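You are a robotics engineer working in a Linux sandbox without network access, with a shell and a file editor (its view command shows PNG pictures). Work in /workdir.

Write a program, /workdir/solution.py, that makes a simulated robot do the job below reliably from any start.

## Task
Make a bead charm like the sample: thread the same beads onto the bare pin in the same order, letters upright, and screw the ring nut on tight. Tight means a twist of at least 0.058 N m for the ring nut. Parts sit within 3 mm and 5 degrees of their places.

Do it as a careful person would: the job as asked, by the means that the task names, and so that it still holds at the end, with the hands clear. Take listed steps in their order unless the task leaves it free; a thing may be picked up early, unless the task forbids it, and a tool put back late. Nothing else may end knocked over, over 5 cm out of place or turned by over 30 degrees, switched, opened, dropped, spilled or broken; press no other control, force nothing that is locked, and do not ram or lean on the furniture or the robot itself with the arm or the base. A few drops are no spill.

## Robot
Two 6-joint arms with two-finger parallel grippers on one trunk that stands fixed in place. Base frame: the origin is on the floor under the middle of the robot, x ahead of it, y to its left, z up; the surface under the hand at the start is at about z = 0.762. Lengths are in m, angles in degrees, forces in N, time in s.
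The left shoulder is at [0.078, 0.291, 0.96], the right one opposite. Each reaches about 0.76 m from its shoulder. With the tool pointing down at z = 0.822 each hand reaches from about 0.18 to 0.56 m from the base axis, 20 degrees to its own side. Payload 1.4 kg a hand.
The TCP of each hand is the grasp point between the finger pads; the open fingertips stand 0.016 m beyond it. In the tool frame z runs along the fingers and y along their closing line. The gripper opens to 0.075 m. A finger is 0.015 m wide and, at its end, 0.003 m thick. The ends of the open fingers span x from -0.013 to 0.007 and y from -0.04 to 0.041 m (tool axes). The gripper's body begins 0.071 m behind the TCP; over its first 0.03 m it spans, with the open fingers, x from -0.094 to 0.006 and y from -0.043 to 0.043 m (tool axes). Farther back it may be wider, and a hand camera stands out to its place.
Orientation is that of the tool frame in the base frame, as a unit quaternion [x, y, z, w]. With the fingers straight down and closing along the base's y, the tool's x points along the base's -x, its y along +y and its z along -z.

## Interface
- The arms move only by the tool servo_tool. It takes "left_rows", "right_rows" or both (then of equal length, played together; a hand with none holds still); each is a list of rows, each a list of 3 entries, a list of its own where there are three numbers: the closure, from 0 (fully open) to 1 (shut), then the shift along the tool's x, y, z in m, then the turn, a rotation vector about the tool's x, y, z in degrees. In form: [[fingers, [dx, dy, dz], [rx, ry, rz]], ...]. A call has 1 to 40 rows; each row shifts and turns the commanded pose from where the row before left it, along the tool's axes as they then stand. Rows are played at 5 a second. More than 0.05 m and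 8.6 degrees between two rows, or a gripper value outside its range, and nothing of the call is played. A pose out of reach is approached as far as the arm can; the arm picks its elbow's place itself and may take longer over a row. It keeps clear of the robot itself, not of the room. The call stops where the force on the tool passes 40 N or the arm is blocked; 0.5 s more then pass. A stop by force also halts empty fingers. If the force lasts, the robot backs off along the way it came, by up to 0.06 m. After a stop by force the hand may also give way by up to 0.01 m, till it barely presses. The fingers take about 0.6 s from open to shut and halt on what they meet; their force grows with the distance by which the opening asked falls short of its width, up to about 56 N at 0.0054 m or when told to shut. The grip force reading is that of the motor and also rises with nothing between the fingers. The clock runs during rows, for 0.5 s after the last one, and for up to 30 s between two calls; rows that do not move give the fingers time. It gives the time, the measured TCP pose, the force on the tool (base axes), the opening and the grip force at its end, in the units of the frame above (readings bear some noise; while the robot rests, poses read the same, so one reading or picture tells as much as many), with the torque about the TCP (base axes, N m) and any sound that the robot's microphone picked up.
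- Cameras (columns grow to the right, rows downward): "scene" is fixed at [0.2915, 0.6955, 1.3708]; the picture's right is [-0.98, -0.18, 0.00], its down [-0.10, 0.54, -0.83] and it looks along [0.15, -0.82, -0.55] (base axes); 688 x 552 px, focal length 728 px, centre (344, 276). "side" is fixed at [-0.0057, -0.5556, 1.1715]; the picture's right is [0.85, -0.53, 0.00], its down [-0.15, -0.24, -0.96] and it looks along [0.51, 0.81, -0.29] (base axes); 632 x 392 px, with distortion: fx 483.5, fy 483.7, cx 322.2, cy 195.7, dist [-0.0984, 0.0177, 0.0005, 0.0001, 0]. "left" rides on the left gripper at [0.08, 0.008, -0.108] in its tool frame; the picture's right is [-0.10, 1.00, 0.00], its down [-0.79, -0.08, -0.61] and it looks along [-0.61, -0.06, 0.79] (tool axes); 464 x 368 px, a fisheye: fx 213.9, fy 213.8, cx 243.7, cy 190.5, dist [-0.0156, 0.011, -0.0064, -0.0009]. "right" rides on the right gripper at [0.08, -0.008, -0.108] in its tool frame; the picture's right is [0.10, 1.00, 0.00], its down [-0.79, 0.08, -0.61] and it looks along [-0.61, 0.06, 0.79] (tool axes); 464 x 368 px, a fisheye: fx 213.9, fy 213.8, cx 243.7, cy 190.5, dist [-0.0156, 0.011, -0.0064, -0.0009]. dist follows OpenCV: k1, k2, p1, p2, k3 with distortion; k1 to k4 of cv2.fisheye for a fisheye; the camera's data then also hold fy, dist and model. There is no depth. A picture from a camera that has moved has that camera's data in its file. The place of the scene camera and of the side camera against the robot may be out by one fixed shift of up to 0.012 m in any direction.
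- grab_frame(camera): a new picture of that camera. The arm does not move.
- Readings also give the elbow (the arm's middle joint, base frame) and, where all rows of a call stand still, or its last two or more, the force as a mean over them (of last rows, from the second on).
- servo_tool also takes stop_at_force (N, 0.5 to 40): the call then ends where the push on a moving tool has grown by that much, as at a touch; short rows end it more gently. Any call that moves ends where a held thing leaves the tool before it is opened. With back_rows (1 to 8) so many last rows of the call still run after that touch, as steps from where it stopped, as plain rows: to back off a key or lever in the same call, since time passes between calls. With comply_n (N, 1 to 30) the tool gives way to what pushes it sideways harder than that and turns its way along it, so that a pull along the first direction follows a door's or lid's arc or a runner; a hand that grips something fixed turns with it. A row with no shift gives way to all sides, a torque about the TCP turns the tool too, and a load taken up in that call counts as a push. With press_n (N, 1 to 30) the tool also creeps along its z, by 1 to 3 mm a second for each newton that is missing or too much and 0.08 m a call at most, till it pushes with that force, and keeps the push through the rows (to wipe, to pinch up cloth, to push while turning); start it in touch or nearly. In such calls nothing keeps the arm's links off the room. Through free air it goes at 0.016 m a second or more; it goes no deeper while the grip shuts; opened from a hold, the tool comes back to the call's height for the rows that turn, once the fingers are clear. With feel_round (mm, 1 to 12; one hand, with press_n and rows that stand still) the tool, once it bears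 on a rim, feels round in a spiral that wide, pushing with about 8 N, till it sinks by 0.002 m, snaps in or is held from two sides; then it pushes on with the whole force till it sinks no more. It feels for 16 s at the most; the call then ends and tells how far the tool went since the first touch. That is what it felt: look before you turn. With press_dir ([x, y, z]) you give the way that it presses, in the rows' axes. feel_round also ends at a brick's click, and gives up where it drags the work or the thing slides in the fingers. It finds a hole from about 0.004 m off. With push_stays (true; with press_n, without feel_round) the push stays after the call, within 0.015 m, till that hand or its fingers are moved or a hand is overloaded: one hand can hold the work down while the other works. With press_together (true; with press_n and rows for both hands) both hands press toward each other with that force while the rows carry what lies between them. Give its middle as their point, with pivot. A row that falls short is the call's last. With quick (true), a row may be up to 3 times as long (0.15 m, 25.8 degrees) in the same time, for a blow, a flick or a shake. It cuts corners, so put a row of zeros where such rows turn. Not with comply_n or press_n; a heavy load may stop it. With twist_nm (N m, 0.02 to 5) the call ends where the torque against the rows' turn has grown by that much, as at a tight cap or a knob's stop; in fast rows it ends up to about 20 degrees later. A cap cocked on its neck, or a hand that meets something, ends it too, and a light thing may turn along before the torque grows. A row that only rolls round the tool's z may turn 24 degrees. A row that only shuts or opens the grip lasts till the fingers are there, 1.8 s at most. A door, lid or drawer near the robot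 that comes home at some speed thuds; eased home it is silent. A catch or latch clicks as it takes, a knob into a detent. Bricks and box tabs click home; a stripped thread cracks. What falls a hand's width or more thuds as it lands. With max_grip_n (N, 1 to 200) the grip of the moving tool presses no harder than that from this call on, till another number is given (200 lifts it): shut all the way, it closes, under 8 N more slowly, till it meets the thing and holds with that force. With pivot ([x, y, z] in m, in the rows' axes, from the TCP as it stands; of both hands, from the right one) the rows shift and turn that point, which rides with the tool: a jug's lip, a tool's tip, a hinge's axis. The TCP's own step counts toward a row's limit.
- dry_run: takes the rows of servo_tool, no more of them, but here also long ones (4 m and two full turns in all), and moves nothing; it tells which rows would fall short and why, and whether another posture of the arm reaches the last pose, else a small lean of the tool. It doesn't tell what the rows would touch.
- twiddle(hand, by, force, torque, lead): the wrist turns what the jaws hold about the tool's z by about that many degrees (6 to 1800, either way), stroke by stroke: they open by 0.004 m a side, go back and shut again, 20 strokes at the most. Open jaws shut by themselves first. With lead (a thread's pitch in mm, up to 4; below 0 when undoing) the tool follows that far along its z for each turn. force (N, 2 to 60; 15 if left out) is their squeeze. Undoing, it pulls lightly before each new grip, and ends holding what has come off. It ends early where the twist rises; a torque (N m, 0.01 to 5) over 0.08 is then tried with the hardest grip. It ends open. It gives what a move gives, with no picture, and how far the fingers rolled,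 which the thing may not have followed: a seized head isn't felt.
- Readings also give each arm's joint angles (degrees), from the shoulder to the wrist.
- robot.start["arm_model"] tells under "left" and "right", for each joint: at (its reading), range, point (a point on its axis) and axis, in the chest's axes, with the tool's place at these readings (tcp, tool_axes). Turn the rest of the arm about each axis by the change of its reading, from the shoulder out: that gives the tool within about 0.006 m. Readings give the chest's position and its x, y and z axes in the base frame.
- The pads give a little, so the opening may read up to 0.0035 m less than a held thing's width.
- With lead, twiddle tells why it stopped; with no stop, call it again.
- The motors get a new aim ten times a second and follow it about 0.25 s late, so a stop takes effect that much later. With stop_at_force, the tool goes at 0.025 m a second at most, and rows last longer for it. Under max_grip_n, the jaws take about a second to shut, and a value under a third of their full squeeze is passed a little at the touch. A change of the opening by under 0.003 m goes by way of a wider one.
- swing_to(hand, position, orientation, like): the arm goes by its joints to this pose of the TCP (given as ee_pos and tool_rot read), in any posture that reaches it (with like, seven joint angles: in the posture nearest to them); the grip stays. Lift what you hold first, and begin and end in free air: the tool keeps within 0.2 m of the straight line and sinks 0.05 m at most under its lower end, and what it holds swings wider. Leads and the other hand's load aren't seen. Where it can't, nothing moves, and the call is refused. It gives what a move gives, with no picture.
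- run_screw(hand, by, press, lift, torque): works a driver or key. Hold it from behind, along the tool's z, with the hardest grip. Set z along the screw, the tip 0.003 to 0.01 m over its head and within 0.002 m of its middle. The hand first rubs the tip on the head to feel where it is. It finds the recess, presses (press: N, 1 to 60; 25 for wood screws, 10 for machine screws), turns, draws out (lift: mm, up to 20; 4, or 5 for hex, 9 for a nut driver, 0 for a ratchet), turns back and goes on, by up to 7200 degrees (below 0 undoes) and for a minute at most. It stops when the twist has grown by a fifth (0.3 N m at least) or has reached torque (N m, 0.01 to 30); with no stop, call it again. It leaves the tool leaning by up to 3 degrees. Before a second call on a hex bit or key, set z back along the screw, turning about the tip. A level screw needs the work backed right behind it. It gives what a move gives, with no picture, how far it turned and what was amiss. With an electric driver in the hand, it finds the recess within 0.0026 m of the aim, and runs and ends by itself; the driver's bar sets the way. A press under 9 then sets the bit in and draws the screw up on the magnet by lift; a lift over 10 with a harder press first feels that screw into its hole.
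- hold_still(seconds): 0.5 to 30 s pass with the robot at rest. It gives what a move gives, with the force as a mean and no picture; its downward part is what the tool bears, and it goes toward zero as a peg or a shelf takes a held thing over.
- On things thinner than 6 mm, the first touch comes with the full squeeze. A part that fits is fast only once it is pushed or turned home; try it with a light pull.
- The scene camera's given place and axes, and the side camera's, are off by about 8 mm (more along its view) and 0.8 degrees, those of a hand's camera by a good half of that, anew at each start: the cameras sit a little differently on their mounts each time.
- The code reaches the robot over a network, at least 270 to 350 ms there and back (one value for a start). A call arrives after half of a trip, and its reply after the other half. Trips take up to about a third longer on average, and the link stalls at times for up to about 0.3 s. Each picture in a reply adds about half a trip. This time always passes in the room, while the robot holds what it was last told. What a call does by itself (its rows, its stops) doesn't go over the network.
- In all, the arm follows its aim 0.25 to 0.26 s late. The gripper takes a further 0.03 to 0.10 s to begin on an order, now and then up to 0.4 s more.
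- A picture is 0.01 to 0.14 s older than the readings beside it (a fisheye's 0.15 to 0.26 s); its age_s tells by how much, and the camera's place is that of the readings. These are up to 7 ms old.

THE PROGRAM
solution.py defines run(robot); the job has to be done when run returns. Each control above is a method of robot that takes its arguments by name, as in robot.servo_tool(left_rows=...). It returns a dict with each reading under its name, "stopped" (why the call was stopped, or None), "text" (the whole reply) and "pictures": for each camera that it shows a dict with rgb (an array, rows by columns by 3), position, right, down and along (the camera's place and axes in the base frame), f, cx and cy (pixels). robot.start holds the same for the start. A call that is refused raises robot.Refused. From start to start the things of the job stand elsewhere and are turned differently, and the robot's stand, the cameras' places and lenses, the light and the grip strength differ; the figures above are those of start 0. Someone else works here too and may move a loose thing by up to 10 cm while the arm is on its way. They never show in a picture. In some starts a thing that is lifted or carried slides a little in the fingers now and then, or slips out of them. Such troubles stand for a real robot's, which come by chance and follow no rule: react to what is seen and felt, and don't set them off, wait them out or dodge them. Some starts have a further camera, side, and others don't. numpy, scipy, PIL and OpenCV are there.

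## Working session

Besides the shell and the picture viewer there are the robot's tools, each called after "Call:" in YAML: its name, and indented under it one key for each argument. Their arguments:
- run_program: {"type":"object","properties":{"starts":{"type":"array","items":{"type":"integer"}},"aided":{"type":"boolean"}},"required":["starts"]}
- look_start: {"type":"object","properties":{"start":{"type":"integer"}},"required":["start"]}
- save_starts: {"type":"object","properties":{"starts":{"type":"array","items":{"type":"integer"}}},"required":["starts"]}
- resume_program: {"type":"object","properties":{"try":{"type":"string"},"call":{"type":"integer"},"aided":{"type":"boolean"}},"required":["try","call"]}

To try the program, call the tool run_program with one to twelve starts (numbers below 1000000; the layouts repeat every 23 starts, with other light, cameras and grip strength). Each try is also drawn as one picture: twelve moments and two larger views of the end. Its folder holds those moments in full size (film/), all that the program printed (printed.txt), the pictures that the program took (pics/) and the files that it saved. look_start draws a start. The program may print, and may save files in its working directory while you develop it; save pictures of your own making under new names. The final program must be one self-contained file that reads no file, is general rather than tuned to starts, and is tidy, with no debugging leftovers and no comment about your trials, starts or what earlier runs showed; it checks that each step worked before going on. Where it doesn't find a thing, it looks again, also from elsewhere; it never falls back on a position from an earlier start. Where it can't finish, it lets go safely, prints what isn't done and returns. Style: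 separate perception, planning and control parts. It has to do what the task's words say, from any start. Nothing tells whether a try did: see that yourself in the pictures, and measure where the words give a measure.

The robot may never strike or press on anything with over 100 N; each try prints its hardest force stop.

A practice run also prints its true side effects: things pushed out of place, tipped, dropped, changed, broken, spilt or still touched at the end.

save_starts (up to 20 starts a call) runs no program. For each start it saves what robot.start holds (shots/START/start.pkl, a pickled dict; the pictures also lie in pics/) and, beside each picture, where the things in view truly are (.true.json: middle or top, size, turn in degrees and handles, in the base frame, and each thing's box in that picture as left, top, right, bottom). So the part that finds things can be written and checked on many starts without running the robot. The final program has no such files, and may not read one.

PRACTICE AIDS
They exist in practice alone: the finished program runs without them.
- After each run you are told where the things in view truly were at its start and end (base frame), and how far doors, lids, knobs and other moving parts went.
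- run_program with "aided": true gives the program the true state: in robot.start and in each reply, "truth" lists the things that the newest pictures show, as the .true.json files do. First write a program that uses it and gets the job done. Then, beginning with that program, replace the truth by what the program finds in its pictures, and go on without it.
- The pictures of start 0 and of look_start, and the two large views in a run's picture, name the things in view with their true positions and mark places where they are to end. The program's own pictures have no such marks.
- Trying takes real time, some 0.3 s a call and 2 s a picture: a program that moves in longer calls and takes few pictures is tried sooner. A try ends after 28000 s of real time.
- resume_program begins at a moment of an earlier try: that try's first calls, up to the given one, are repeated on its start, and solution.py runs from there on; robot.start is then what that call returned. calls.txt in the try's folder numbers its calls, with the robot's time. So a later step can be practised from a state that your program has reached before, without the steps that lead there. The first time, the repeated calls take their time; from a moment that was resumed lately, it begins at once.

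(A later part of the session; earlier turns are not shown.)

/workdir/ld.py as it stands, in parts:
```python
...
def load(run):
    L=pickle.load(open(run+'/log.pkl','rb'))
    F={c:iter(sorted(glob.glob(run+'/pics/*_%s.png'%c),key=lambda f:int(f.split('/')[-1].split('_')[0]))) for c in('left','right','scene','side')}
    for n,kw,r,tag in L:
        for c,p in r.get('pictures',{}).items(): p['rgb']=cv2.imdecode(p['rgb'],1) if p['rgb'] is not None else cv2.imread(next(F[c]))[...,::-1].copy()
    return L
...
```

```bash
cd /workdir; sed -n 1866,2140p solution.py
```

```text
    return Pose(np.array(reply[f"{side}_ee_pos"]), Rotation.from_quat(reply[f"{side}_tool_rot"]).as_matrix())


class Setback(Exception):
    """A step has failed in a way that a new attempt may mend."""


@dataclass(eq=False)
class Load:
    """A part in a hand: its pose in the tool's axes and the grasp that took it."""
    kind: Kind
    inside: Pose
    grasp: Grasp

    @property
    def foot(self):
        return self.inside.apply(self.kind.shape.foot)

    @property
    def ball(self):
        return np.r_[self.inside.p, self.kind.shape.radius]


class Hand:
    """Moves one hand to true poses, making up for the arm's errors and for the friction in its joints."""
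    FRICTION = np.array([0.17, 0.8, 0.55, 0.85, 0.45, 0.3])
    SLACK = np.array([0.12, 0.7, 0.3, 0.6, 0.3, 0.2])
    ROW_SHIFT, ROW_TURN, CALL_ROWS = 0.04, 7.0, 40
    TOUCH = 5.5

    def __init__(self, robot, side, gauge):
        self.robot, self.side, self.gauge = robot, side, gauge
        start = robot.start
        self.linkage = Linkage(np.array(start["chest position"]) + (0.06, 0.3 * SIDES[side], 0))
        self.table_colour = table_colour(start["pictures"][side])
        camera = View(start["pictures"][side], FULL_OPENING, self.table_colour).pose
        self.model = gauge.add_arm(self.linkage, read_pose(start, side).inverse() @ camera)
        self.reply = start
        self.joints = self.linkage.joints(read_pose(start, side))
        self.lead = np.zeros(6)
        self.play = np.zeros(6)
        self.closure = 0.0
        self.load = None

    @property
    def pose(self):
        return self.model.hand(self.joints, self.play)

    @property
    def opening(self):
        return self.reply[f"{self.side}_opening"]

    @property
    def holds(self):
        """Whether the fingers stand as far apart as their load is wide."""
        shape, grasp = self.load.kind.shape, self.load.grasp
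        least = shape.width - 4.5 * MM if grasp.is_square and shape is not NUT else 2 * MM
        return least < self.opening < grasp.width + (3 if grasp.is_square else 5) * MM

    @property
    def bears_down(self):
        """Whether the hand presses on something under it."""
        return self.reply[f"{self.side}_contact_force"][2] > self.TOUCH

    def _note(self, reply, commanded, may_press):
        """Take in a reply; `lead` is how far each joint's command stands ahead of it, leaving out the sag."""
        joints = self.linkage.joints(read_pose(reply, self.side))
        self.play = self.play * np.exp(-(joints - self.joints) ** 2 / 15 ** 2)
        self.reply, self.joints = reply, joints
        most = np.inf if may_press else self.FRICTION
        self.lead = np.clip(commanded - joints, -most, most) * (not reply["stopped"])

    def _steps(self, commands):
        """The shifts and turns from each joint command to the next, and their lengths in rows."""
        poses = self.linkage.tool(commands)
        steps = poses[:-1].inverse() @ poses[1:]
        turns = to_rotvec(steps.R)
        return steps.p, turns, np.maximum(np.linalg.norm(steps.p, axis=1) / self.ROW_SHIFT,
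                                          np.linalg.norm(turns, axis=1) / self.ROW_TURN)

    def _play(self, commands, may_press=False, **options):
        """Send joint commands, one to a row where they fit; gives why the arm stopped early, or None."""
        commands = np.vstack([self.joints + self.lead, commands])
        splits = (self._steps(commands)[2] / 1.15).astype(int) + 1
        commands = np.vstack([commands[0]] + [np.linspace(a, b, n + 1)[1:] for a, b, n in zip(commands, commands[1:], splits)])
        for first in range(0, len(commands) - 1, self.CALL_ROWS):
            chunk = commands[first:first + self.CALL_ROWS + 1]
            rows = [[self.closure, shift.tolist(), rotation.tolist()] for shift, rotation, _ in zip(*self._steps(chunk))]
            reply = self.robot.servo_tool(**{f"{self.side}_rows": rows}, **options)
            self._note(reply, chunk[-1], may_press)
            if reply["stopped"]:
                return reply["stopped"]
        return None

    def follow(self, path, speed=1.0, **options):
        """Run through a dense path of joint readings, easing in and out."""
        path = np.vstack([self.joints, np.clip(path, *(Linkage.LIMITS + (1.5, -1.5)).T)])
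        along = np.r_[0, np.cumsum(self._steps(path)[2] / speed + 1e-9)]
        ramp = [share for share in (0.15, 0.5) if along[-1] > 4 * share]
        shares = np.r_[ramp[1:], np.ones(max(int(np.ceil(along[-1] - sum(ramp + ramp[1:]))), 1)), ramp[::-1]]
        marks = np.r_[0, np.cumsum(shares)] * along[-1] / shares.sum()
        aims = np.column_stack([np.interp(marks, along, column) for column in path.T])
        leads, anchor = [self.lead], aims[0]
        for aim in aims[1:]:
            moved = np.abs(aim - anchor) > 0.15
            leads.append(np.where(moved, np.sign(aim - anchor) * self.FRICTION, leads[-1]))
            anchor = np.where(moved, aim, anchor)
        return self._play((aims + leads)[1:], **options)

    def travel(self, waypoints, **options):
        """Go through waypoints given as joint readings."""
        corners = np.vstack([self.joints, waypoints])
        return self.follow(np.vstack([np.linspace(a, b, 20)[1:] for a, b in zip(corners, corners[1:])]), **options)

    def move(self, target, **options):
        """Take the hand to a true pose along a straight line."""
        line = self.pose.toward(target, np.linspace(0, 1, 12)[1:])
        return self.follow(self.model.joints(line, self.play), **options)

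    def step_joints(self, change, rows=1, **options):
        """Turn some joints a little and leave the others at rest in their friction."""
        slack = self.SLACK * np.sign(change)
        lead = np.where(change * (self.lead - slack) < 0, slack, self.lead)
        return self._play(self.joints + lead + np.linspace(0, change, rows + 1)[1:], **options)

    def nudge(self, point, target, across, along, tries=7):
        """Bring a point that rides with the hand near a target, using as few of the three big joints as will do."""
        weights = 1 / np.array([across, across, along])
        for left in range(tries, -1, -1):
            hand, pivots, axes = self.model.chain(self.joints, self.play)
            error = (target - hand.apply(point)) * weights
            arrived = norm(error[:2]) < 1 and abs(error[2]) < 1
            if arrived or not left or self.bears_down:
                return arrived
            slopes = (np.cross(np.radians(axes), hand.apply(point) - pivots) * weights).T
            choices = [np.linalg.pinv(slopes * (used + (0, 0, 0))) @ error for used in product((0, 1), repeat=3) if any(used)]
            change = min(choices, key=lambda c: norm(slopes @ c - error) ** 2 + 0.3 * np.sum(np.abs(c) > 1e-6))
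            self.step_joints(change.round(6))

    def ease_off(self):
        """Stop pressing on what is under the hand."""
        for _ in range(4):
            if self.bears_down:
                self.step_joints(-0.05 * np.eye(6)[1])

    def rise(self, by):
        """Raise or lower the hand by the shoulder alone, which keeps it on a smooth line."""
        angle = np.degrees(by / norm((self.pose.p - self.linkage.base)[:2]))
        return self.step_joints(-angle * np.eye(6)[1], 3, may_press=by < 0)

    def aim_fingers(self, opening):
        """Have the fingers go to an opening during the next move."""
        self.closure = float(np.clip(1 - opening / FULL_OPENING, 0, 1))

    def set_fingers(self, opening, rows=4, **options):
        self.aim_fingers(opening)
        self._play([self.joints + self.lead] * rows, **options)

    def shoot(self):
        view = View(self.robot.grab_frame(camera=self.side)["pictures"][self.side], self.opening, self.table_colour)
        shot = Shot(self.model, view, self.joints, self.play)
        shot.refresh()
        return shot


# ======================================================================================
# The job
# ======================================================================================

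class Unfinished(Exception):
    """The job can't be finished."""


class Job:
    # For the left hand: x, y, azimuth, lean and finger opening; the varied openings serve to calibrate the camera
    SURVEY = [(0.30, 0.28, -10, 10, 75 * MM), (0.30, 0.10, -20, 14, 30 * MM), (0.42, 0.08, -5, 35, 75 * MM),
              (0.38, 0.15, 30, 32, 10 * MM), (0.46, 0.30, -5, 35, 50 * MM), (0.44, 0.28, -65, 35, 75 * MM)]
    WIDE_SURVEY = [(0.28, 0.20, -50, 10, FULL_OPENING), (0.36, 0.05, -40, 20, FULL_OPENING), (0.50, 0.10, -10, 25, FULL_OPENING),
                   (0.42, 0.20, 50, 20, FULL_OPENING), (0.42, 0.38, 20, 20, FULL_OPENING), (0.30, 0.36, 60, 15, FULL_OPENING)]
    ATTEMPTS, PECKS, JOGS, STROKES = 10, 10, 9, 80
    CARRY_GRIP, TWIST_GRIP = 25, 12

    def __init__(self, robot):
        self.robot, self.scene = robot, Scene()
        self.hands = [Hand(robot, side, self.scene.gauge) for side in SIDES]
        self.arms = [hand.model for hand in self.hands]
        self.last_seen, self.tried_grasps, self.used_spots = {}, [], []
        self.order, self.is_tight = None, False

    def do(self):
        self.survey()
        for kind in self.order:
            self.add(kind)
            self.scene.stack.append(kind)
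        self.tighten(self.add(RING_NUT))
        self.check_charm()

    # ---- Getting about

    def hand_of(self, arm):
        return self.hands[self.arms.index(arm)]

    def other(self, hand):
        return self.hands[hand is self.hands[0]]

    def obstacles(self):
        """All that stands in the way just now."""
        return Obstacles(self.scene, postures={hand.model: hand.joints for hand in self.hands})

    def travel(self, hand, joints):
        route = [joints]
        if self.scene.clutter is not None:
            opening = max(hand.opening, FULL_OPENING * (1 - hand.closure))
            route = plan_route(hand.model, self.obstacles(), hand.joints, joints, opening, hand.load.ball if hand.load else None)
        self.heed(hand.travel(route))
        if norm(hand.pose.p - hand.model.hand(joints).p) > 30 * MM:
            raise Setback("the arm was held back")

    @staticmethod
    def heed(stopped):
        if stopped:
            raise Setback(stopped)

    def park(self, hand):
        joints = resting_joints(hand.model)
        if np.abs(hand.joints - joints).max() > 6:
            self.travel(hand, joints)

    def go(self, hand, pose):
        """Take a hand to a pose, with the other hand out of the way."""
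        self.park(self.other(hand))
        self.travel(hand, hand.model.joints(pose))

    def look(self, hand):
        shot = hand.shoot()
        self.scene.take_in([shot])
        hand.play = shot.play
        return shot

    # ---- Looking round

    def sweep(self, hand, stations):
        shots, side = [], SIDES[hand.side]
        for x, y, azimuth, lean, opening in stations:
            hand.aim_fingers(opening)
            self.go(hand, Pose(np.array([x, side * y, CRUISE_Z]), tool_frame(side * azimuth, lean)))
            shots.append(hand.shoot())
        return shots

    def look_at(self, point, slope, count):
        """Shots of a point from several sides."""
        shots = []
        for arm, pose in islice(plan_views(self.arms, Obstacles(self.scene), point, slope), count):
            hand = self.hand_of(arm)
            hand.aim_fingers(FULL_OPENING)
            with suppress(Setback):
                self.go(hand, pose)
                shots.append(self.look(hand))
        return shots

    def survey(self):
        """Calibrate the cameras, find the pin and the parts, and read the sample."""
        scene, shots = self.scene, []
        for hand in self.hands:
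            if hand.pose.p[2] < CRUISE_Z - 30 * MM:
                self.heed(hand.move(Pose(np.r_[hand.pose.p[:2], CRUISE_Z], tool_frame(hand.joints[0], 32))))
        for hand in self.hands:
            own = self.sweep(hand, self.SURVEY)
            hand.model.mount = fit_mount([shot.view for shot in own], hand.model.mount)
            for shot in own:
                shot.refresh()
            shots += own
        if not scene.survey(shots):
            shots += [shot for hand in self.hands for shot in self.sweep(hand, self.WIDE_SURVEY)]
            if not scene.survey(shots):
```

```bash
cd /workdir; awk '$2>800' runs/036_start2018/calls.txt | awk '{printf "%s:%d%s ", $1,$2,($4=="grab_frame"?"G":($4=="servo_tool"?"":$4))} /grab/{printf "\n"}' | cut -c1-200 | head -90; awk 'NF>4' runs/036_start2018/calls.txt runs/036_start2023/calls.txt | head
```

```text
513:800 514:800G 
515:802 516:802G 
517:803G 
518:804 519:805 520:805G 
521:806G 
522:807 523:808 524:810 525:810G 
526:810G 
527:812 528:812G 
529:813G 
530:815 531:815G 
532:816G 
533:818 534:819G 
535:821 536:822 537:827 538:830 539:831G 
540:837 541:837G 
542:840 543:841 544:841G 
545:845 546:845G 
547:847 548:847G 
549:851 550:852G 
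551:857 552:857G 
553:859 554:859G 
555:861G 
556:862 557:863 558:864 559:865 560:866 561:867G 
562:868G 
563:869 564:870 565:871 566:872 567:873 568:874 569:875G 
570:875G 
571:877 572:877G 
573:878G 
574:880 575:880G 
576:881G 
577:886 578:891 579:893 580:896 581:897G 
582:901 583:902G 
584:903 585:907 586:921 587:923 588:929 589:929G 
590:930 591:935 592:950 593:952 594:957 595:958G 
596:962 597:974 598:976 599:982 600:982G 
601:984 602:988 603:1003 604:1004 605:1010 606:1010G 
607:1012 608:1016 609:1031 610:1033 611:1038 612:1039G 
613:1043 614:1056 615:1057 616:1063 617:1063G 
618:1068 619:1081 620:1083 621:1088 622:1089G 
623:1090 624:1094 625:1110 626:1112 627:1117 628:1118G 
629:1120 630:1121 631:1125 632:1140 633:1142 634:1148 635:1148G 
636:1150 637:1154 638:1170 639:1171 640:1177 641:1178G 
642:1182 643:1197 644:1199 645:1204 646:1205G 
647:1207 648:1208 649:1209 650:1210 651:1211 652:1212 653:1213 654:1214 655:1215 656:1216 657:1220 658:1236 659:1238 660:1243 661:1243G 
662:1245 663:1246 664:1250 665:1259 666:1261 667:1263 668:1263G 
669:1266 670:1267 671:1268 672:1269 673:1273 674:1281 675:1283 676:1285 677:1286G 
678:1288 679:1292 680:1300 681:1302 682:1304 683:1305G 
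684:1307 685:1311 686:1318 687:1319 688:1322 689:1322G 
690:1325 691:1326 692:1331 693:1342 694:1343 695:1346 696:1346G 
697:1349 698:1350 699:1351 700:1352 701:1353 702:1358 703:1368 704:1369 705:1372 706:1372G 
707:1375 708:1379 709:1389 710:1391 711:1393 712:1393G 
713:1397 714:1401 715:1412 716:1414 717:1417 718:1417G 
719:1420 720:1421 721:1422 722:1423 723:1424 724:1428 725:1433 726:1434 727:1436 728:1436G 
729:1439 730:1439G 
731:1441 732:1445 733:1456 734:1457 735:1460 736:1461G 
737:1464 738:1468 739:1479 740:1480 741:1483 742:1483G 
743:1486 744:1487 745:1491 746:1502 747:1504 748:1506 749:1506G 
750:1509 751:1510 752:1511 753:1512 754:1516 755:1523 756:1524 757:1526 758:1526G 
759:1529 760:1530 761:1531 762:1532 763:1534 764:1535 765:1536 766:1540 767:1546 768:1548 769:1550 770:1550G 
771:1553 772:1557 773:1560 774:1562 775:1563 776:1564G 
777:1566 778:1567 779:1568 780:1572 781:1576 782:1577 783:1579 784:1579G 
785:1581 786:1585 787:1596 788:1598 789:1600 790:1600G 
791:1603 792:1604 793:1605 794:1606 795:1607 796:1608 797:1609 798:1611 799:1612 800:1613 801:1617 802:1627 803:1629 804:1631 805:1631G 
806:1634 807:1635 808:1636 809:1638 810:1639 811:1640 812:1641 813:1642 814:1643 815:1647 816:1652 817:1653 818:1655 819:1656G 
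820:1658 821:1659G 
822:1660 823:1661 824:1666 825:1676 826:1677 827:1680 828:1681G 
829:1686 830:1697 831:1699 832:1701 833:1702G 
834:1705 835:1709 836:1717 837:1719 838:1721 839:1721G 
840:1724 841:1728 842:1740 843:1742 844:1745 845:1745G 
846:1751 847:1761 848:1763 849:1765 850:1765G 
851:1768 852:1769 853:1773 854:1784 855:1786 856:1788 857:1789G 
858:1795 859:1805 860:1807 861:1810 862:1810G 
863:1813 864:1817 865:1826 866:1828 867:1831 868:1831G 
869:1834 870:1838 871:1848 872:1850 873:1852 874:1853G 
875:1858 876:1870 877:1871 878:1874 879:1874G 
880:1877 881:1878 882:1882 883:1892 884:1894 885:1897 886:1897G 
887:1900 888:1904 889:1916 890:1917 891:1920 892:1920G 
893:1923 894:1927 895:1939 896:1940 897:1943 898:1943G 
899:1946 900:1950 901:1961 902:1962 903:1965 904:1965G 
905:1971 906:1982 907:1984 908:1987 909:1987G 
910:1990 911:1994 912:2005 913:2007 914:2009 915:2010G 
916:2012 917:2014 918:2015 919:2019 920:2023 921:2024 922:2026 923:2026G 
924:2031 925:2042 926:2044 927:2046 928:2046G 
929:2049 930:2054 931:2064 932:2065 933:2068 934:2068G 
935:2074 936:2085 937:2087 938:2089 939:2090G 
940:2093 941:2097 942:2107 943:2109 944:2111 945:2111G 
946:2114 947:2118 948:2129 949:2131 950:2134 951:2134G 
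952:2137 953:2141 954:2150 955:2152 956:2154 957:2155G 
958:2158 959:2162 960:2172 961:2173 962:2176 963:2176G 
964:2182 965:2193 966:2195 967:2197 968:2197G 
969:2203 970:2215 971:2216 972:2219 973:2219G 
```

```bash
cd /workdir; cat > m18.py <<'EOF'
import sys, glob, json, os
import numpy as np, cv2
d=sys.argv[1]; a=int(sys.argv[2]); n=int(sys.argv[3])
fs = sorted(glob.glob(d+'/pics/*.png'), key=lambda f:int(os.path.basename(f).split('_')[0]))
fs=[f for f in fs if int(os.path.basename(f).split('_')[0])>=a][:n]
tiles=[]
for f in fs:
    im=cv2.imread(f); j=json.load(open(f[:-4]+'.json'))
    cr=im[100:240,184:304][::-1,::-1]
    cr=cv2.resize(cr,None,fx=1.4,fy=1.4,interpolation=cv2.INTER_CUBIC)
    cv2.putText(cr,os.path.basename(f)[:-4]+' %d'%np.degrees(np.arctan2(j['along'][1],j['along'][0])),(3,14),0,.45,(0,0,255),1)
    tiles.append(cr)
while len(tiles)%10: tiles.append(np.zeros_like(tiles[0]))
cv2.imwrite('m18.png',np.vstack([np.hstack(tiles[i:i+10]) for i in range(0,len(tiles),10)]))
EOF
ls runs/036_start2018/pics | grep png | sort -n | tail -90 | tr '\n' ' '; python3 m18.py runs/036_start2018 620 50
```

```text
604_left.png 611_right.png 612_left.png 619_right.png 620_left.png 622_right.png 623_left.png 625_right.png 626_left.png 631_right.png 633_right.png 640_right.png 646_right.png 652_right.png 658_right.png 665_right.png 670_right.png 676_right.png 682_right.png 690_right.png 696_right.png 701_right.png 717_right.png 724_right.png 734_right.png 740_right.png 746_right.png 754_right.png 764_right.png 770_right.png 777_right.png 787_right.png 789_right.png 795_right.png 801_right.png 809_right.png 818_right.png 830_right.png 836_right.png 845_right.png 851_right.png 866_right.png 881_right.png 883_right.png 890_right.png 895_right.png 901_right.png 908_right.png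 913_right.png 920_right.png 925_right.png 931_right.png 938_right.png 943_right.png 950_right.png 956_right.png 963_right.png 969_right.png 974_right.png 980_right.png 988_right.png 994_right.png 1000_right.png 1005_right.png 1011_right.png 1017_right.png 1024_right.png 1030_right.png 1035_right.png 1040_right.png 1047_right.png 1054_right.png 1063_right.png 1071_right.png 1076_right.png 1082_right.png 1087_right.png 1098_right.png 1104_right.png 1115_right.png 1121_right.png 1128_right.png 1135_right.png 1141_right.png 1151_right.png 1160_right.png 1166_right.png 1168_right.png 1176_right.png 1184_right.png 
```

View /workdir/m18.png

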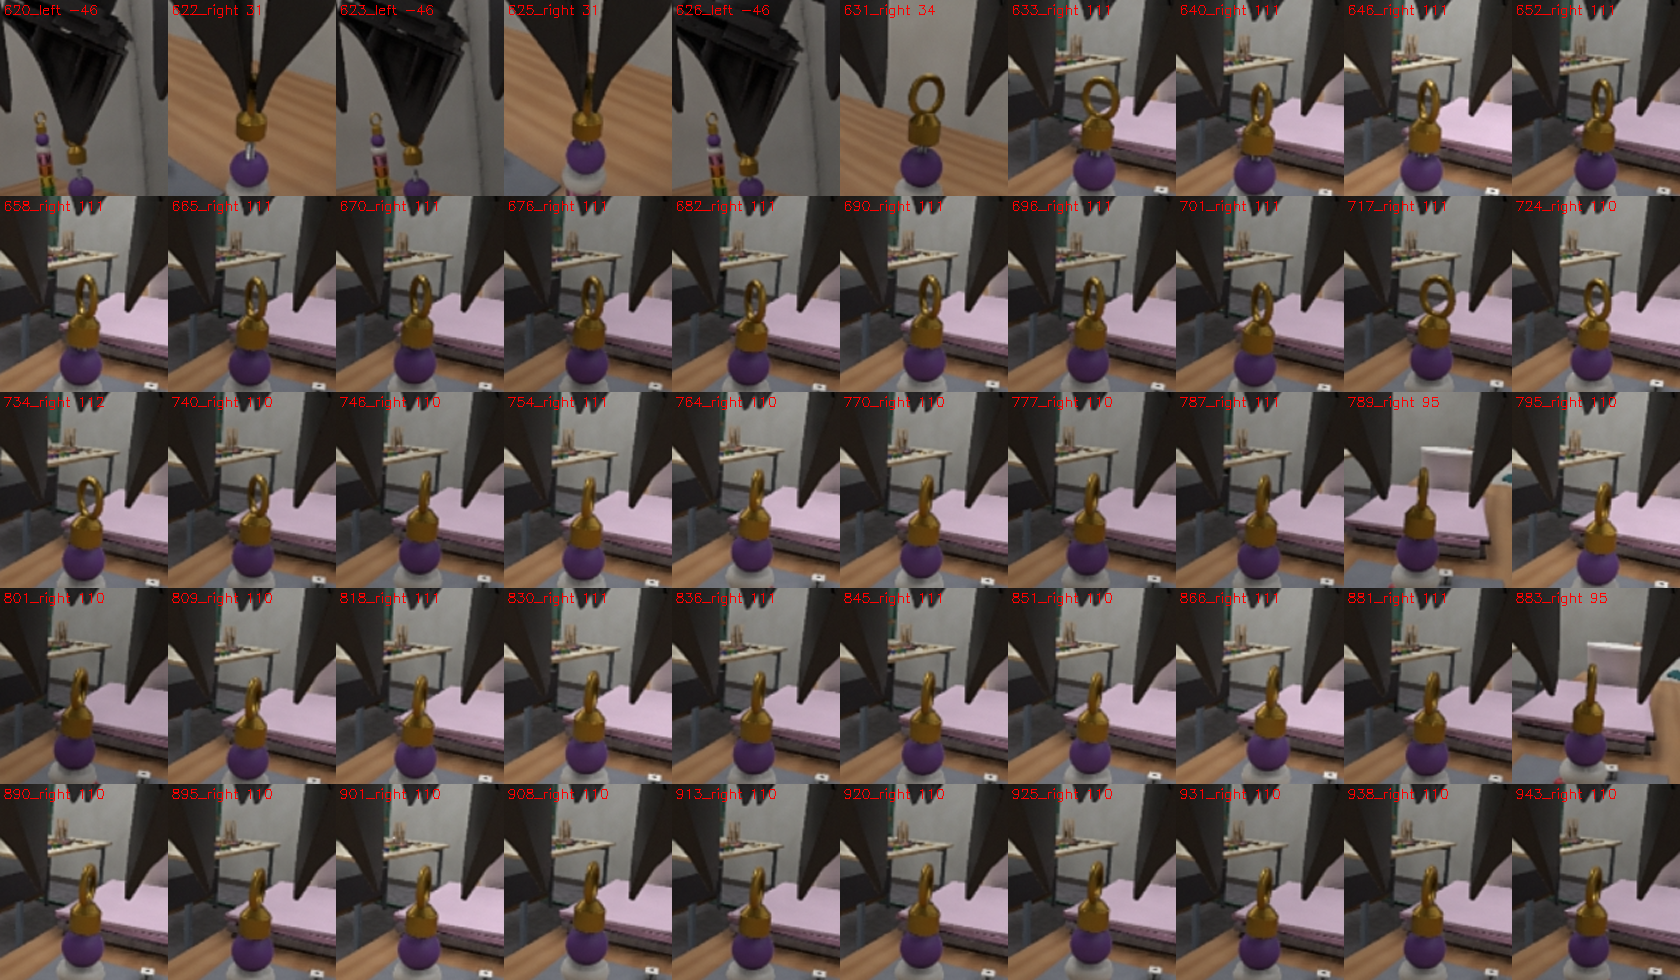

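```bash
cd /workdir; grep -n "^class \|^def " solution.py | sed -n 1,200p | tr '\n' ';' | cut -c1-6000; echo; sed -n '/^class View/,/^def /p' solution.py | head -150
```

```text
27:def unit(v):;31:def norm(v):;35:def from_rotvec(v):;39:def to_rotvec(R):;43:def turn(axis, degrees):;47:def angle_between(a, b):;51:def shortest_turn(a, b):;57:def heading(v):;61:def level(azimuth):;65:def wrap(angle, period=360.0):;69:def tool_frame(azimuth, lean, roll=0):;74:def azimuth_of(pose):;79:class Pose:;131:def lathe(profile, count=20):;137:def on_ends(radius, height, ends=(-1, 1)):;142:def on_cube(polygons, ends=()):;149:class Shape:;225:class Kind:;252:def kinds_of(hue):;270:def finger_sections(opening, z):;279:class Linkage:;340:def step(x):;344:def grown(mask, pixels):;349:def sample(image, pixels):;356:def tones_of(rgb):;361:def table_colour(picture):;368:class View:;464:class Blob:;476:def find_blobs(view):;498:def find_dark_edges(view, pixels, normals, reach):;516:def finger_edges(opening):;529:def fit_mount(views, given):;558:class Match:;571:def by_cost(match):;575:def by_odds(match):;580:def descend(errors, change, steps, rounds):;596:def picture_axes(view, point):;601:def scan_shifts(view, point, reach):;608:class Patch:;736:class GripPatch(Patch):;783:def resting_turns(shape):;791:def lookalike_turns(shape):;798:def stood_up(R):;803:def come_to_rest(shape, R):;815:def centred_on_hue(view, hue, point):;828:def recognise(view, kinds, near, tries=5):;845:def track(view, kind, guess, reach, tilt, turns=(np.eye(3),), usable=True):;854:def on_sight_line(view, point, expected, spread):;860:def see_held(shot, kind, inside, doubt_turn=False):;883:class Watch:;921:def find_pin_tip(view, expected, reach, headroom=5 * MM):;963:class ArmModel:;995:class Landmark:;1003:class Shot:;1031:class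 Gauge:;1108:def chart_cells(points):;1112:def look_up(chart, points):;1116:def chart_points(z):;1121:def distance_to(region):;1127:def opened(region, radius):;1132:def filled(outline):;1136:def chart_votes(views, ground, z):;1146:def chart_table(views, fixtures):;1161:def find_sample(views):;1175:def bead_evidence(views, kind, feet):;1189:def stack_evidence(views, kind, foot):;1194:def read_stack(views, foot):;1213:class Thing:;1226:class Scene:;1458:def hand_balls(opening):;1475:def arm_balls(arm, joints):;1483:def resting_joints(arm):;1489:class Obstacles:;1542:def shortfall(value, wanted):;1546:def plan_route(arm, obstacles, start, goal, opening, load=None):;1582:def pinch_point(lean, height):;1592:def posture_costs(arm, obstacles, poses, opening, gap=12 * MM, leeway=5.0, finesse=0.3):;1604:def sight_costs(arm, obstacles, poses, point):;1611:def viewing_poses(arm, point, azimuths, slopes, distances, dips=16):;1618:def plan_views(arms, obstacles, point, slope):;1631:def plan_watching(arm, obstacles, tip, azimuth, sample_foot):;1647:def lean_against(hole):;1652:def right_way_up(shape, inside):;1658:def plan_threading(arm, obstacles, tip, shape, inside):;1669:def hover_pose(load, point, azimuth):;1679:def regrasp_costs(shape, holes, reach_costs=(HEADINGS / 80) ** 4):;1695:def free_spots(arm, scene, obstacles, near, used):;1710:def plan_set_down(arm, scene, shape, inside, near, used):;1730:class Grasp:;1756:def opening_for(width):;1760:def gripped(shape, inside):;1770:def closing_lines(shape, R, room):;1791:def plan_grasp(arms, scene, thing, like=None, unlike=()):;1815:class HoleSearch:;1837:def stroke_pose(ring, lean, azimuth):;1843:def plan_strokes(arm, obstacles, ring, leans=(45, 65)):;1854:def stroke_start(ring, low, high, is_wary):;1865:def read_pose(reply, side):;1869:class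 Setback(Exception):;1874:class Load:;1889:class Hand:;2035:class Unfinished(Exception):;2039:class Job:;2534:def run(robot):;

class View:
    """One picture of a hand's camera, with its lens, its colours and the best estimate of its pose."""
    TABLE_GREEN, SRGB_OFFSET = 130, 14

    def __init__(self, picture, opening, table):
        """A camera that shows the table too dark has its picture brightened, as by a longer exposure."""
        gain = max((self.TABLE_GREEN + self.SRGB_OFFSET) / (table[1] + self.SRGB_OFFSET), 1)
        self.rgb, table = (np.float32(gain * np.float32(rgb) + (gain - 1) * self.SRGB_OFFSET) for rgb in (picture["rgb"], table))
        self.focal = np.array([picture["f"], picture.get("fy", picture["f"])])
        self.centre = np.array([picture["cx"], picture["cy"]]) - 0.5
        self.fisheye = picture.get("model") == "fisheye"
        self.dist = np.asarray(picture.get("dist", np.zeros(4)))
        axes = np.array([picture["right"], picture["down"], picture["along"]]).T
        self.pose = self.as_read = Pose(np.array(picture["position"]), from_rotvec(to_rotvec(axes)))
        self.opening = opening
        self.clear = self.framed = self.shows(np.dstack(np.indices(self.rgb.shape[:2])[::-1]))
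        tones, usual = tones_of(cv2.GaussianBlur(self.rgb, (0, 0), 0.5)), tones_of(table)
        wood = np.all(np.abs(tones - usual) < (0.12, 0.17, 1.0), axis=-1)
        self.wood_tone = np.median(tones[wood], axis=0) if wood.sum() > 1500 else usual
        self.tones = tones - self.wood_tone

    def _bend(self, r):
        k, r2 = self.dist, r * r
        return 1 + r2 * (k[0] + r2 * (k[1] + self.fisheye * r2 * (k[2] + r2 * k[3])))

    def project(self, points, pose=None):
        pose = pose or self.pose
        v = (np.asarray(points) - pose.p) @ pose.R
        off = np.maximum(np.hypot(v[..., 0], v[..., 1]), 1e-9)
        angle = np.minimum(np.arctan2(off, v[..., 2]), 1.5)
        r = angle if self.fisheye else np.minimum(np.tan(angle), 2)
        return self.centre + self.focal * v[..., :2] * (r * self._bend(r) / off)[..., None]

    def rays(self, pixels):
        """Directions in the camera's own axes."""
        m = (np.asarray(pixels, float) - self.centre) / self.focal
        bent = r = np.maximum(np.linalg.norm(m, axis=-1, keepdims=True), 1e-9)
        for _ in range(5):
            r = bent / self._bend(r)
        angle = r if self.fisheye else np.arctan(r)
        return np.concatenate([m / bent * np.sin(angle), np.cos(angle)], -1)

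    def at_height(self, ray, z):
        direction = self.pose.R @ ray
        return self.pose.p + direction * (z - self.pose.p[2]) / min(direction[2], -1e-3)

    def scale(self, point):
        """Pixels per metre at a point."""
        return self.focal[0] / norm(point - self.pose.p)

    def shows(self, pixels, margin=2.0):
        height, width = self.rgb.shape[:2]
        inside = np.all((pixels >= margin) & (pixels <= (width - 1 - margin, height - 1 - margin)), axis=-1)
        return inside & (np.linalg.norm((pixels - self.centre) / self.focal, axis=-1) < 1.06 - margin / self.focal[0])

    def is_clear(self, pixels):
        return sample(self.clear.astype(np.float32), pixels) > 0.99

    def above(self, point):
        """Which pixels lie higher than a point."""
        pixel, higher = self.project([point, point + MM * UP])
        return (np.dstack(np.indices(self.rgb.shape[:2])[::-1]) - pixel) @ (higher - pixel) > 0

    def hide_hand(self, mount):
        """Leave out the pixels that the camera's own hand covers."""
        covered = np.zeros(self.rgb.shape[:2], np.uint8)
        pieces = [finger[:, k:k + 2].reshape(-1, 3) for finger in finger_sections(self.opening, FINGER_Z)
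                  for k in range(len(FINGER_Z) - 1)]
        pieces.append(MM * np.array(list(product((-94, 8), np.linspace(-54, 54, 7), (-66, -100, -200)))))
        for piece in pieces:
            outline = cv2.convexHull(np.round(16 * self.project(piece, mount)).astype(np.int32))
            cv2.fillConvexPoly(covered, outline, 1, shift=4)
        self.clear = self.framed & ~grown(covered, 2)

    def likeness(self, hue, window=np.s_[:]):
        """For each pixel, from 0 to 1, how much it looks like the hue and unlike its possible surroundings."""
        chroma, bright = self.tones[window][..., :2], self.tones[window][..., 2]
        if hue in ("black", "white", "board"):
            own = np.float32(COLOURS.get(hue, BOARD)[:2])
            neutral = step((0.2 - np.linalg.norm(chroma - own, axis=-1)) / 0.08)
            not_pink = step((0.1 - (chroma - own) @ np.float32([0.7, 0.7])) / 0.04)
            return neutral * {"black": step((-0.45 - bright) / 0.15), "white": step((bright - 0.14) / 0.12) * not_pink,
                              "board": step((0.33 - np.abs(bright + 0.1)) / 0.08)}[hue]
        if hue == "wood":
            return step((0.15 - np.linalg.norm(chroma, axis=-1)) / 0.05) * step((bright + 0.55) / 0.1)
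        rivals = [WOOD, BOARD, PAPER] + [tone for name, tone in COLOURS.items() if HUES[name] != hue]
        rate = np.zeros_like(bright)
        for own in (np.float32(tone[:2]) for name, tone in COLOURS.items() if HUES[name] == hue):
            gaps = own - np.float32(rivals)[:, :2]
            normals = gaps / np.sum(gaps * gaps, axis=1, keepdims=True)
            nearest = (normals @ chroma.reshape(-1, 2).T - (normals @ own)[:, None]).min(0)
            rate = np.maximum(rate, step((nearest.reshape(rate.shape) + 0.5) / 0.25))
        return rate


@dataclass(eq=False)
class Blob:
    """A patch of one hue; `alone` is the share of its surroundings that is bare table or board."""
    hue: str
    ray: np.ndarray
    spread: float
    alone: float
    explained: bool = False

    def is_bead_sized(self, distance):
        return 10 * MM < self.spread * distance < 30 * MM


def find_blobs(view):
```

```bash
cd /workdir; sed -n 2140,2442p solution.py
```

```text
            if not scene.survey(shots):
                raise Unfinished("the bare pin wasn't found")
        order, evidence = read_stack([shot.view for shot in shots], scene.sample)
        if evidence < 0.1 or len(set(order)) < len(order):
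            shots += self.look_at(scene.sample + STACK_LENGTH / 2 * UP, 25, 3)
            scene.sample = find_sample([shot.view for shot in shots])
            order, evidence = read_stack([shot.view for shot in shots], scene.sample)
        if evidence < -0.4:
            raise Unfinished("the sample couldn't be read")
        self.order = order

    def seek(self, kind, shots):
        self.scene.take_in(shots)
        self.scene.discover(shots, 2)
        if not self.scene.find(kind):
            self.scene.discover(shots, 1, [HUES[kind.colour]])

    def locate(self, kind):
        """A part on the table; if none is known, it is sought where it last was, and then everywhere."""
        known, last = self.scene.find(kind), self.last_seen.get(kind)
        if last is not None and not (known and (known.belief > 0.5 or norm(known.mark.place - last) < 30 * MM)):
            self.seek(kind, self.look_at(last, 55, 3))
        for stations in (self.SURVEY, self.WIDE_SURVEY):
            if not self.scene.find(kind):
                self.seek(kind, [shot for hand in self.hands for shot in self.sweep(hand, stations)])
        if not self.scene.find(kind):
            raise Unfinished(f"the {kind} wasn't found")
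        return self.scene.find(kind)

    # ---- Picking up and putting down

    def confirm(self, thing):
        """Look from a safe distance whether a doubtful thing is what it seems."""
        kind = thing.kind
        for shot in self.look_at(thing.mark.place, 55, 1):
            self.scene.inspect(shot, thing)
        return thing is self.scene.find(kind)

    def approach(self, kind):
        """Bring a hand over a part, and make sure there of what it is and how it lies."""
        scene, grasp = self.scene, None
        for _ in range(self.ATTEMPTS):
            thing = self.locate(kind)
            self.last_seen[kind] = thing.mark.place
            grasp = grasp or plan_grasp(self.arms, scene, thing, None, self.tried_grasps)
            if thing.belief < 0.6 and grasp.cost > 50 and not self.confirm(thing):
                grasp = None
                continue
            hand = self.hand_of(grasp.arm)
            hand.aim_fingers(grasp.opening)
            self.tried_grasps.append(grasp)
            self.go(hand, grasp.pose.shifted(LOOK_HEIGHT * UP))
            shot = self.look(hand)
            scene.inspect(shot, thing)
            if thing is not scene.find(kind):
                scene.discover([shot], 1, [thing.hue])
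                grasp = None
                continue
            hand.play = shot.play
            planned = self.tried_grasps.pop()
            grasp = plan_grasp(self.arms, scene, thing, planned, self.tried_grasps)
            if planned.likeness(grasp.arm, grasp.pose) > 0.2:
                self.tried_grasps.append(grasp)
                return hand, thing, grasp
        raise Setback(f"no steady view of the {kind}")

    def follow_up(self, hand, thing):
        shot = self.look(hand)
        shows = self.scene.follow_up(shot, thing)
        hand.play = shot.play
        return shows

    def pick(self, kind):
        hand, thing, grasp = self.approach(kind)
        hand.aim_fingers(grasp.opening)
        self.heed(hand.move(grasp.pose.shifted(NEAR_HEIGHT * UP), speed=0.5))
        hand.nudge(np.zeros(3), grasp.pose.p + NEAR_HEIGHT * UP, 1.5 * MM, 3 * MM)
        if not self.follow_up(hand, thing) and sight_costs(hand.model, Obstacles(self.scene, thing), hand.pose[None], thing.pose.p) < 2:
            raise Setback(f"the {kind} is no longer between the fingers")
        grasp = grasp.brought_to(thing)
        self.heed(hand.move(grasp.pose.shifted(2 * MM * UP), speed=0.2))
        hand.nudge(np.zeros(3), grasp.pose.p + MM * UP, 1.5 * MM, 2 * MM)
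        self.follow_up(hand, thing)
        grasp = grasp.brought_to(thing)
        hand.nudge(np.zeros(3), grasp.pose.p, 1.2 * MM, 1.0 * MM)
        if hand.bears_down and hand.pose.p[2] - grasp.pose.p[2] > (1 + len(self.tried_grasps)) * MM:
            raise Setback(f"the fingers can't get down to the {kind}")
        hand.ease_off()
        hand.set_fingers(0, rows=6, max_grip_n=self.CARRY_GRIP)
        hand.load = Load(kind, gripped(kind.shape, hand.pose.inverse() @ thing.pose), grasp)
        self.scene.things.remove(thing)
        self.check_load(hand)
        self.heed(hand.move(hand.pose.shifted(50 * MM * UP), speed=0.5))
        self.check_load(hand, doubt_turn=True)
        self.tried_grasps.clear()
        return hand

    def check_load(self, hand, doubt_turn=False):
        """See how the load sits in the fingers now; gives the shot."""
        if not hand.holds:
            raise Setback(f"the {hand.load.kind} isn't held as it should be")
        load, shot = hand.load, hand.shoot()
        if load.grasp.is_square:
            load.inside = right_way_up(load.kind.shape, see_held(shot, load.kind, load.inside, doubt_turn))
        return shot

    def let_go(self, hand):
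        """Open the fingers and lift them clear."""
        hand.set_fingers(max(hand.load.grasp.opening, hand.opening + 8 * MM))
        hand.load = None
        hand.move(hand.pose.shifted(40 * MM * UP), speed=0.5)

    def set_down(self, hand):
        load, scene = hand.load, self.scene
        pose = plan_set_down(hand.model, scene, load.kind.shape, load.inside, hand.pose.p, self.used_spots)
        self.used_spots.append(pose.apply(load.inside.p))
        self.go(hand, pose.shifted(LOOK_HEIGHT * UP))
        self.look(hand)
        self.heed(hand.move(pose.shifted(4 * MM * UP), speed=0.3))
        hand.nudge(np.zeros(3), pose.p, 5 * MM, MM)
        scene.note_put_down(load.kind, hand.pose @ load.inside)
        self.let_go(hand)

    def recover(self):
        """Get the hands empty and clear after a setback."""
        for hand in self.hands:
            if hand.load:
                self.last_seen[hand.load.kind] = np.r_[hand.pose.p[:2], Scene.BEAD_Z]
            if hand.load and hand.opening > 2 * MM and hand.pose.p[2] > TABLE_Z + 35 * MM:
                hand.move(hand.pose.shifted(30 * MM * UP), speed=0.3)
                with suppress(Setback):
                    self.set_down(hand)
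            if hand.load:
                self.let_go(hand)
            elif hand.pose.p[2] < CRUISE_Z - 60 * MM:
                hand.move(hand.pose.shifted(30 * MM * UP), speed=0.5)

    # ---- Threading

    def add(self, kind):
        """Get one more part onto the pin; gives the hand that did it."""
        was_at_pin, visits, self.used_spots = None, 0, []
        for _ in range(self.ATTEMPTS):
            try:
                if was_at_pin and self.is_on_pin(was_at_pin, kind):
                    return was_at_pin
                was_at_pin, hand = None, self.pick(kind)
                if not self.can_thread(hand):
                    self.set_down(hand)
                    continue
                self.go(hand, self.plan_threading(hand)[0].shifted(45 * MM * UP))
                self.check_load(hand)
                was_at_pin, visits = hand, visits + 1
                watch = self.post_watch(hand, visits - 1)
                self.thread(hand, watch)
                if kind is RING_NUT:
                    self.start_nut(hand)
                    return hand
                if self.drop_bead(hand, watch):
                    return hand
            except Setback:
                if was_at_pin and was_at_pin.load and was_at_pin.holds:
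                    was_at_pin = None
                self.recover()
        raise Unfinished(f"the {kind} couldn't be put on the pin")

    def plan_threading(self, hand):
        scene, load = self.scene, hand.load
        return plan_threading(hand.model, Obstacles(scene, scene.tip), scene.tip.place, load.kind.shape, load.inside)

    def can_thread(self, hand):
        return hand.load.grasp.is_square and self.plan_threading(hand)[1] < REGRASP_COST + 8

    def post_watch(self, hand, skip):
        """Put the other hand where its camera sees the pin's tip from aside, passing over so many of the best places."""
        scene, watcher = self.scene, self.other(hand)
        watcher.aim_fingers(FULL_OPENING)
        poses = plan_watching(watcher.model, self.obstacles(), scene.tip.place, azimuth_of(hand.pose), scene.sample)
        for pose in islice(poses, skip, skip + 4):
            self.travel(watcher, watcher.model.joints(pose))
            view = self.look(watcher).view
            tip = scene.see_tip(view, scene.tip.place, 7 * MM)
            if tip is not None:
                return Watch(view, tip, scene.tip.place, scene.is_full, knows_height=scene.is_full)
        raise Setback("the pin's tip doesn't show from aside")

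    def settle_on_pin(self, hand, shot, reach):
        """Correct a hand's pose by where its shot shows the pin's tip; tells whether it does."""
        shows = self.scene.sight_tip(shot, reach)
        self.scene.gauge.adjust([shot], (20, 8, 4))
        hand.play = shot.play
        return shows

    def hover(self, hand, watch):
        """Hold the load upright a little over the pin's tip, where both cameras see both, and take aim."""
        scene, load, azimuth = self.scene, hand.load, azimuth_of(hand.pose)
        for _ in range(4):
            if not self.can_thread(hand):
                raise Setback(f"the {load.kind} has turned in the fingers")
            self.heed(hand.move(hover_pose(load, scene.tip.place + 16 * MM * UP, azimuth), speed=0.6))
            shot = self.check_load(hand)
            scene.take_in([shot])
            if not self.settle_on_pin(hand, shot, 9 * MM) or hand.pose.apply(load.foot)[2] < PIN_TIP_Z + 11 * MM:
                continue
            watch.aim = scene.tip.place
            self.measure(hand, watch, shot)
            shot.sight(scene.tip, shot.view.pose.inverse().apply(watch.aim), 0.3 * MM, 0.7 * MM)
            scene.gauge.adjust([shot], (20, 8, 4))
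            hand.play, watch.aim = shot.play, scene.tip.place
            if angle_between(hand.pose.R @ load.inside.axis, UP) < 4:
                return
        raise Setback("no clear view of the pin's tip")

    def measure(self, hand, watch, shot=None):
        """Where the load's foot is against the pin's tip."""
        load, shot = hand.load, shot or self.check_load(hand)
        tip = self.scene.see_tip(shot.view, watch.aim, 5 * MM)
        load.inside = watch.measure(self.other(hand).shoot().view, shot, watch.aim if tip is None else tip, load.kind, load.inside)
        foot = hand.pose.apply(load.foot)
        watch.has_caught = load.kind is RING_NUT and self.scene.has_caught(shot.view, foot)
        return foot - watch.aim

    def line_up(self, hand, watch, offset, slack):
        """Bring the load's foot to an offset from the pin's tip; gives the offset reached."""
        for leniency in (1, 1.3, 1.6, 2):
            hand.nudge(hand.load.foot, watch.aim + offset, 0.8 * slack, 2 * MM)
            gap = self.measure(hand, watch)
            if norm((gap - offset)[:2]) < leniency * slack or watch.has_caught:
                break
        return gap

    def thread(self, hand, watch):
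        """Set the load down on the pin's tip, a little elsewhere each time, until the pin goes into its hole."""
        shape = hand.load.kind.shape
        search = HoleSearch(shape)
        begun, enough, home = -MM * np.array((0.8, 2.2, 3.2) if shape is NUT else (2.5, 6, 9))
        self.hover(hand, watch)
        for _ in range(self.PECKS):
            above = self.line_up(hand, watch, search.best() + 5 * MM * UP, 0.55 * search.catch)
            aim = watch.aim
            hand.rise(-above[2] - 8 * MM)
            gap = self.measure(hand, watch)
            if gap[2] > home and (gap[2] < begun or watch.has_caught):
                hand.rise(-gap[2] - THREAD_LENGTH - MM)
                gap = self.measure(hand, watch)
            if gap[2] < enough and min(norm(gap[:2]), norm((gap + watch.aim - aim)[:2])) < 4 * MM:
                return
            search.missed(above)
            hand.rise(6 * MM - gap[2])
            if angle_between(hand.pose.R @ hand.load.inside.axis, UP) > 8 or norm(gap[:2]) > 4 * MM:
                self.hover(hand, watch)
        raise Setback("the pin doesn't go into the hole")

    def jog(self, hand, width, count):
        """Free a bead from the shoulder below the pin's thread: tap it from both sides, or take it and let it fall anew.

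        Gives False if the fingers find no bead there.
        """
        middle, opening, is_there = hand.pose, hand.opening, True
        if count % 2:
            hand.set_fingers(0, rows=5, max_grip_n=self.TWIST_GRIP)
            is_there = hand.opening > width / 2
            if is_there:
                hand.move(middle.shifted(MM * (3 * UP + 3 * level(azimuth_of(middle) + 90 * (count - 1)))), speed=0.1)
            hand.set_fingers(opening)
            hand.move(middle, speed=0.1)
        else:
            hand.set_fingers(width + 3 * MM, rows=2)
            for side in (1, -1, 0):
                hand.move(middle.shifted(side * (4.5 + count / 3) * MM * middle.R[:, 1]), speed=0.1)
            hand.set_fingers(opening, rows=2)
        return is_there

    def drop_bead(self, hand, watch):
        """Let a threaded bead slide down the pin; tells whether it is seen to have done so."""
        kind, place, may_hang = hand.load.kind, self.scene.stack_top, True
        convincing = stack_evidence([watch.backdrop], kind, place) + 0.45
        hand.set_fingers(hand.load.grasp.opening)
        for count in range(self.JOGS + 1):
            is_down = stack_evidence([self.other(hand).shoot().view], kind, place) > convincing
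            if is_down or count == self.JOGS:
                break
            if count > 1 and not (may_hang and stack_evidence([hand.shoot().view], kind, watch.aim - THREAD_LENGTH * UP) > -0.3):
                break
            may_hang = self.jog(hand, kind.shape.width, count)
        self.last_seen[kind] = np.r_[watch.aim[:2], Scene.BEAD_Z]
        self.let_go(hand)
        return is_down

    def is_on_pin(self, hand, kind):
        """Look whether a part that has left the hand now sits on top of the stack."""
        scene = self.scene
        azimuth = heading(scene.tip.place - hand.linkage.base)
        self.go(hand, Pose(scene.tip.place + 40 * MM * UP - 55 * MM * level(azimuth), tool_frame(azimuth, 22)))
        shot = self.look(hand)
        if kind is RING_NUT:
            scene.nut_height = NUT_SET_Z
            if scene.see_nut(shot, np.arange(0, 180, 20)) is None:
                scene.nut_height = None
            return bool(scene.nut_height)
        return (stack_evidence([shot.view], kind, scene.stack_top) > 0.1
                or stack_evidence([shot.view for shot in self.look_at(scene.stack_top, 30, 2)], kind, scene.stack_top) > 0)
```

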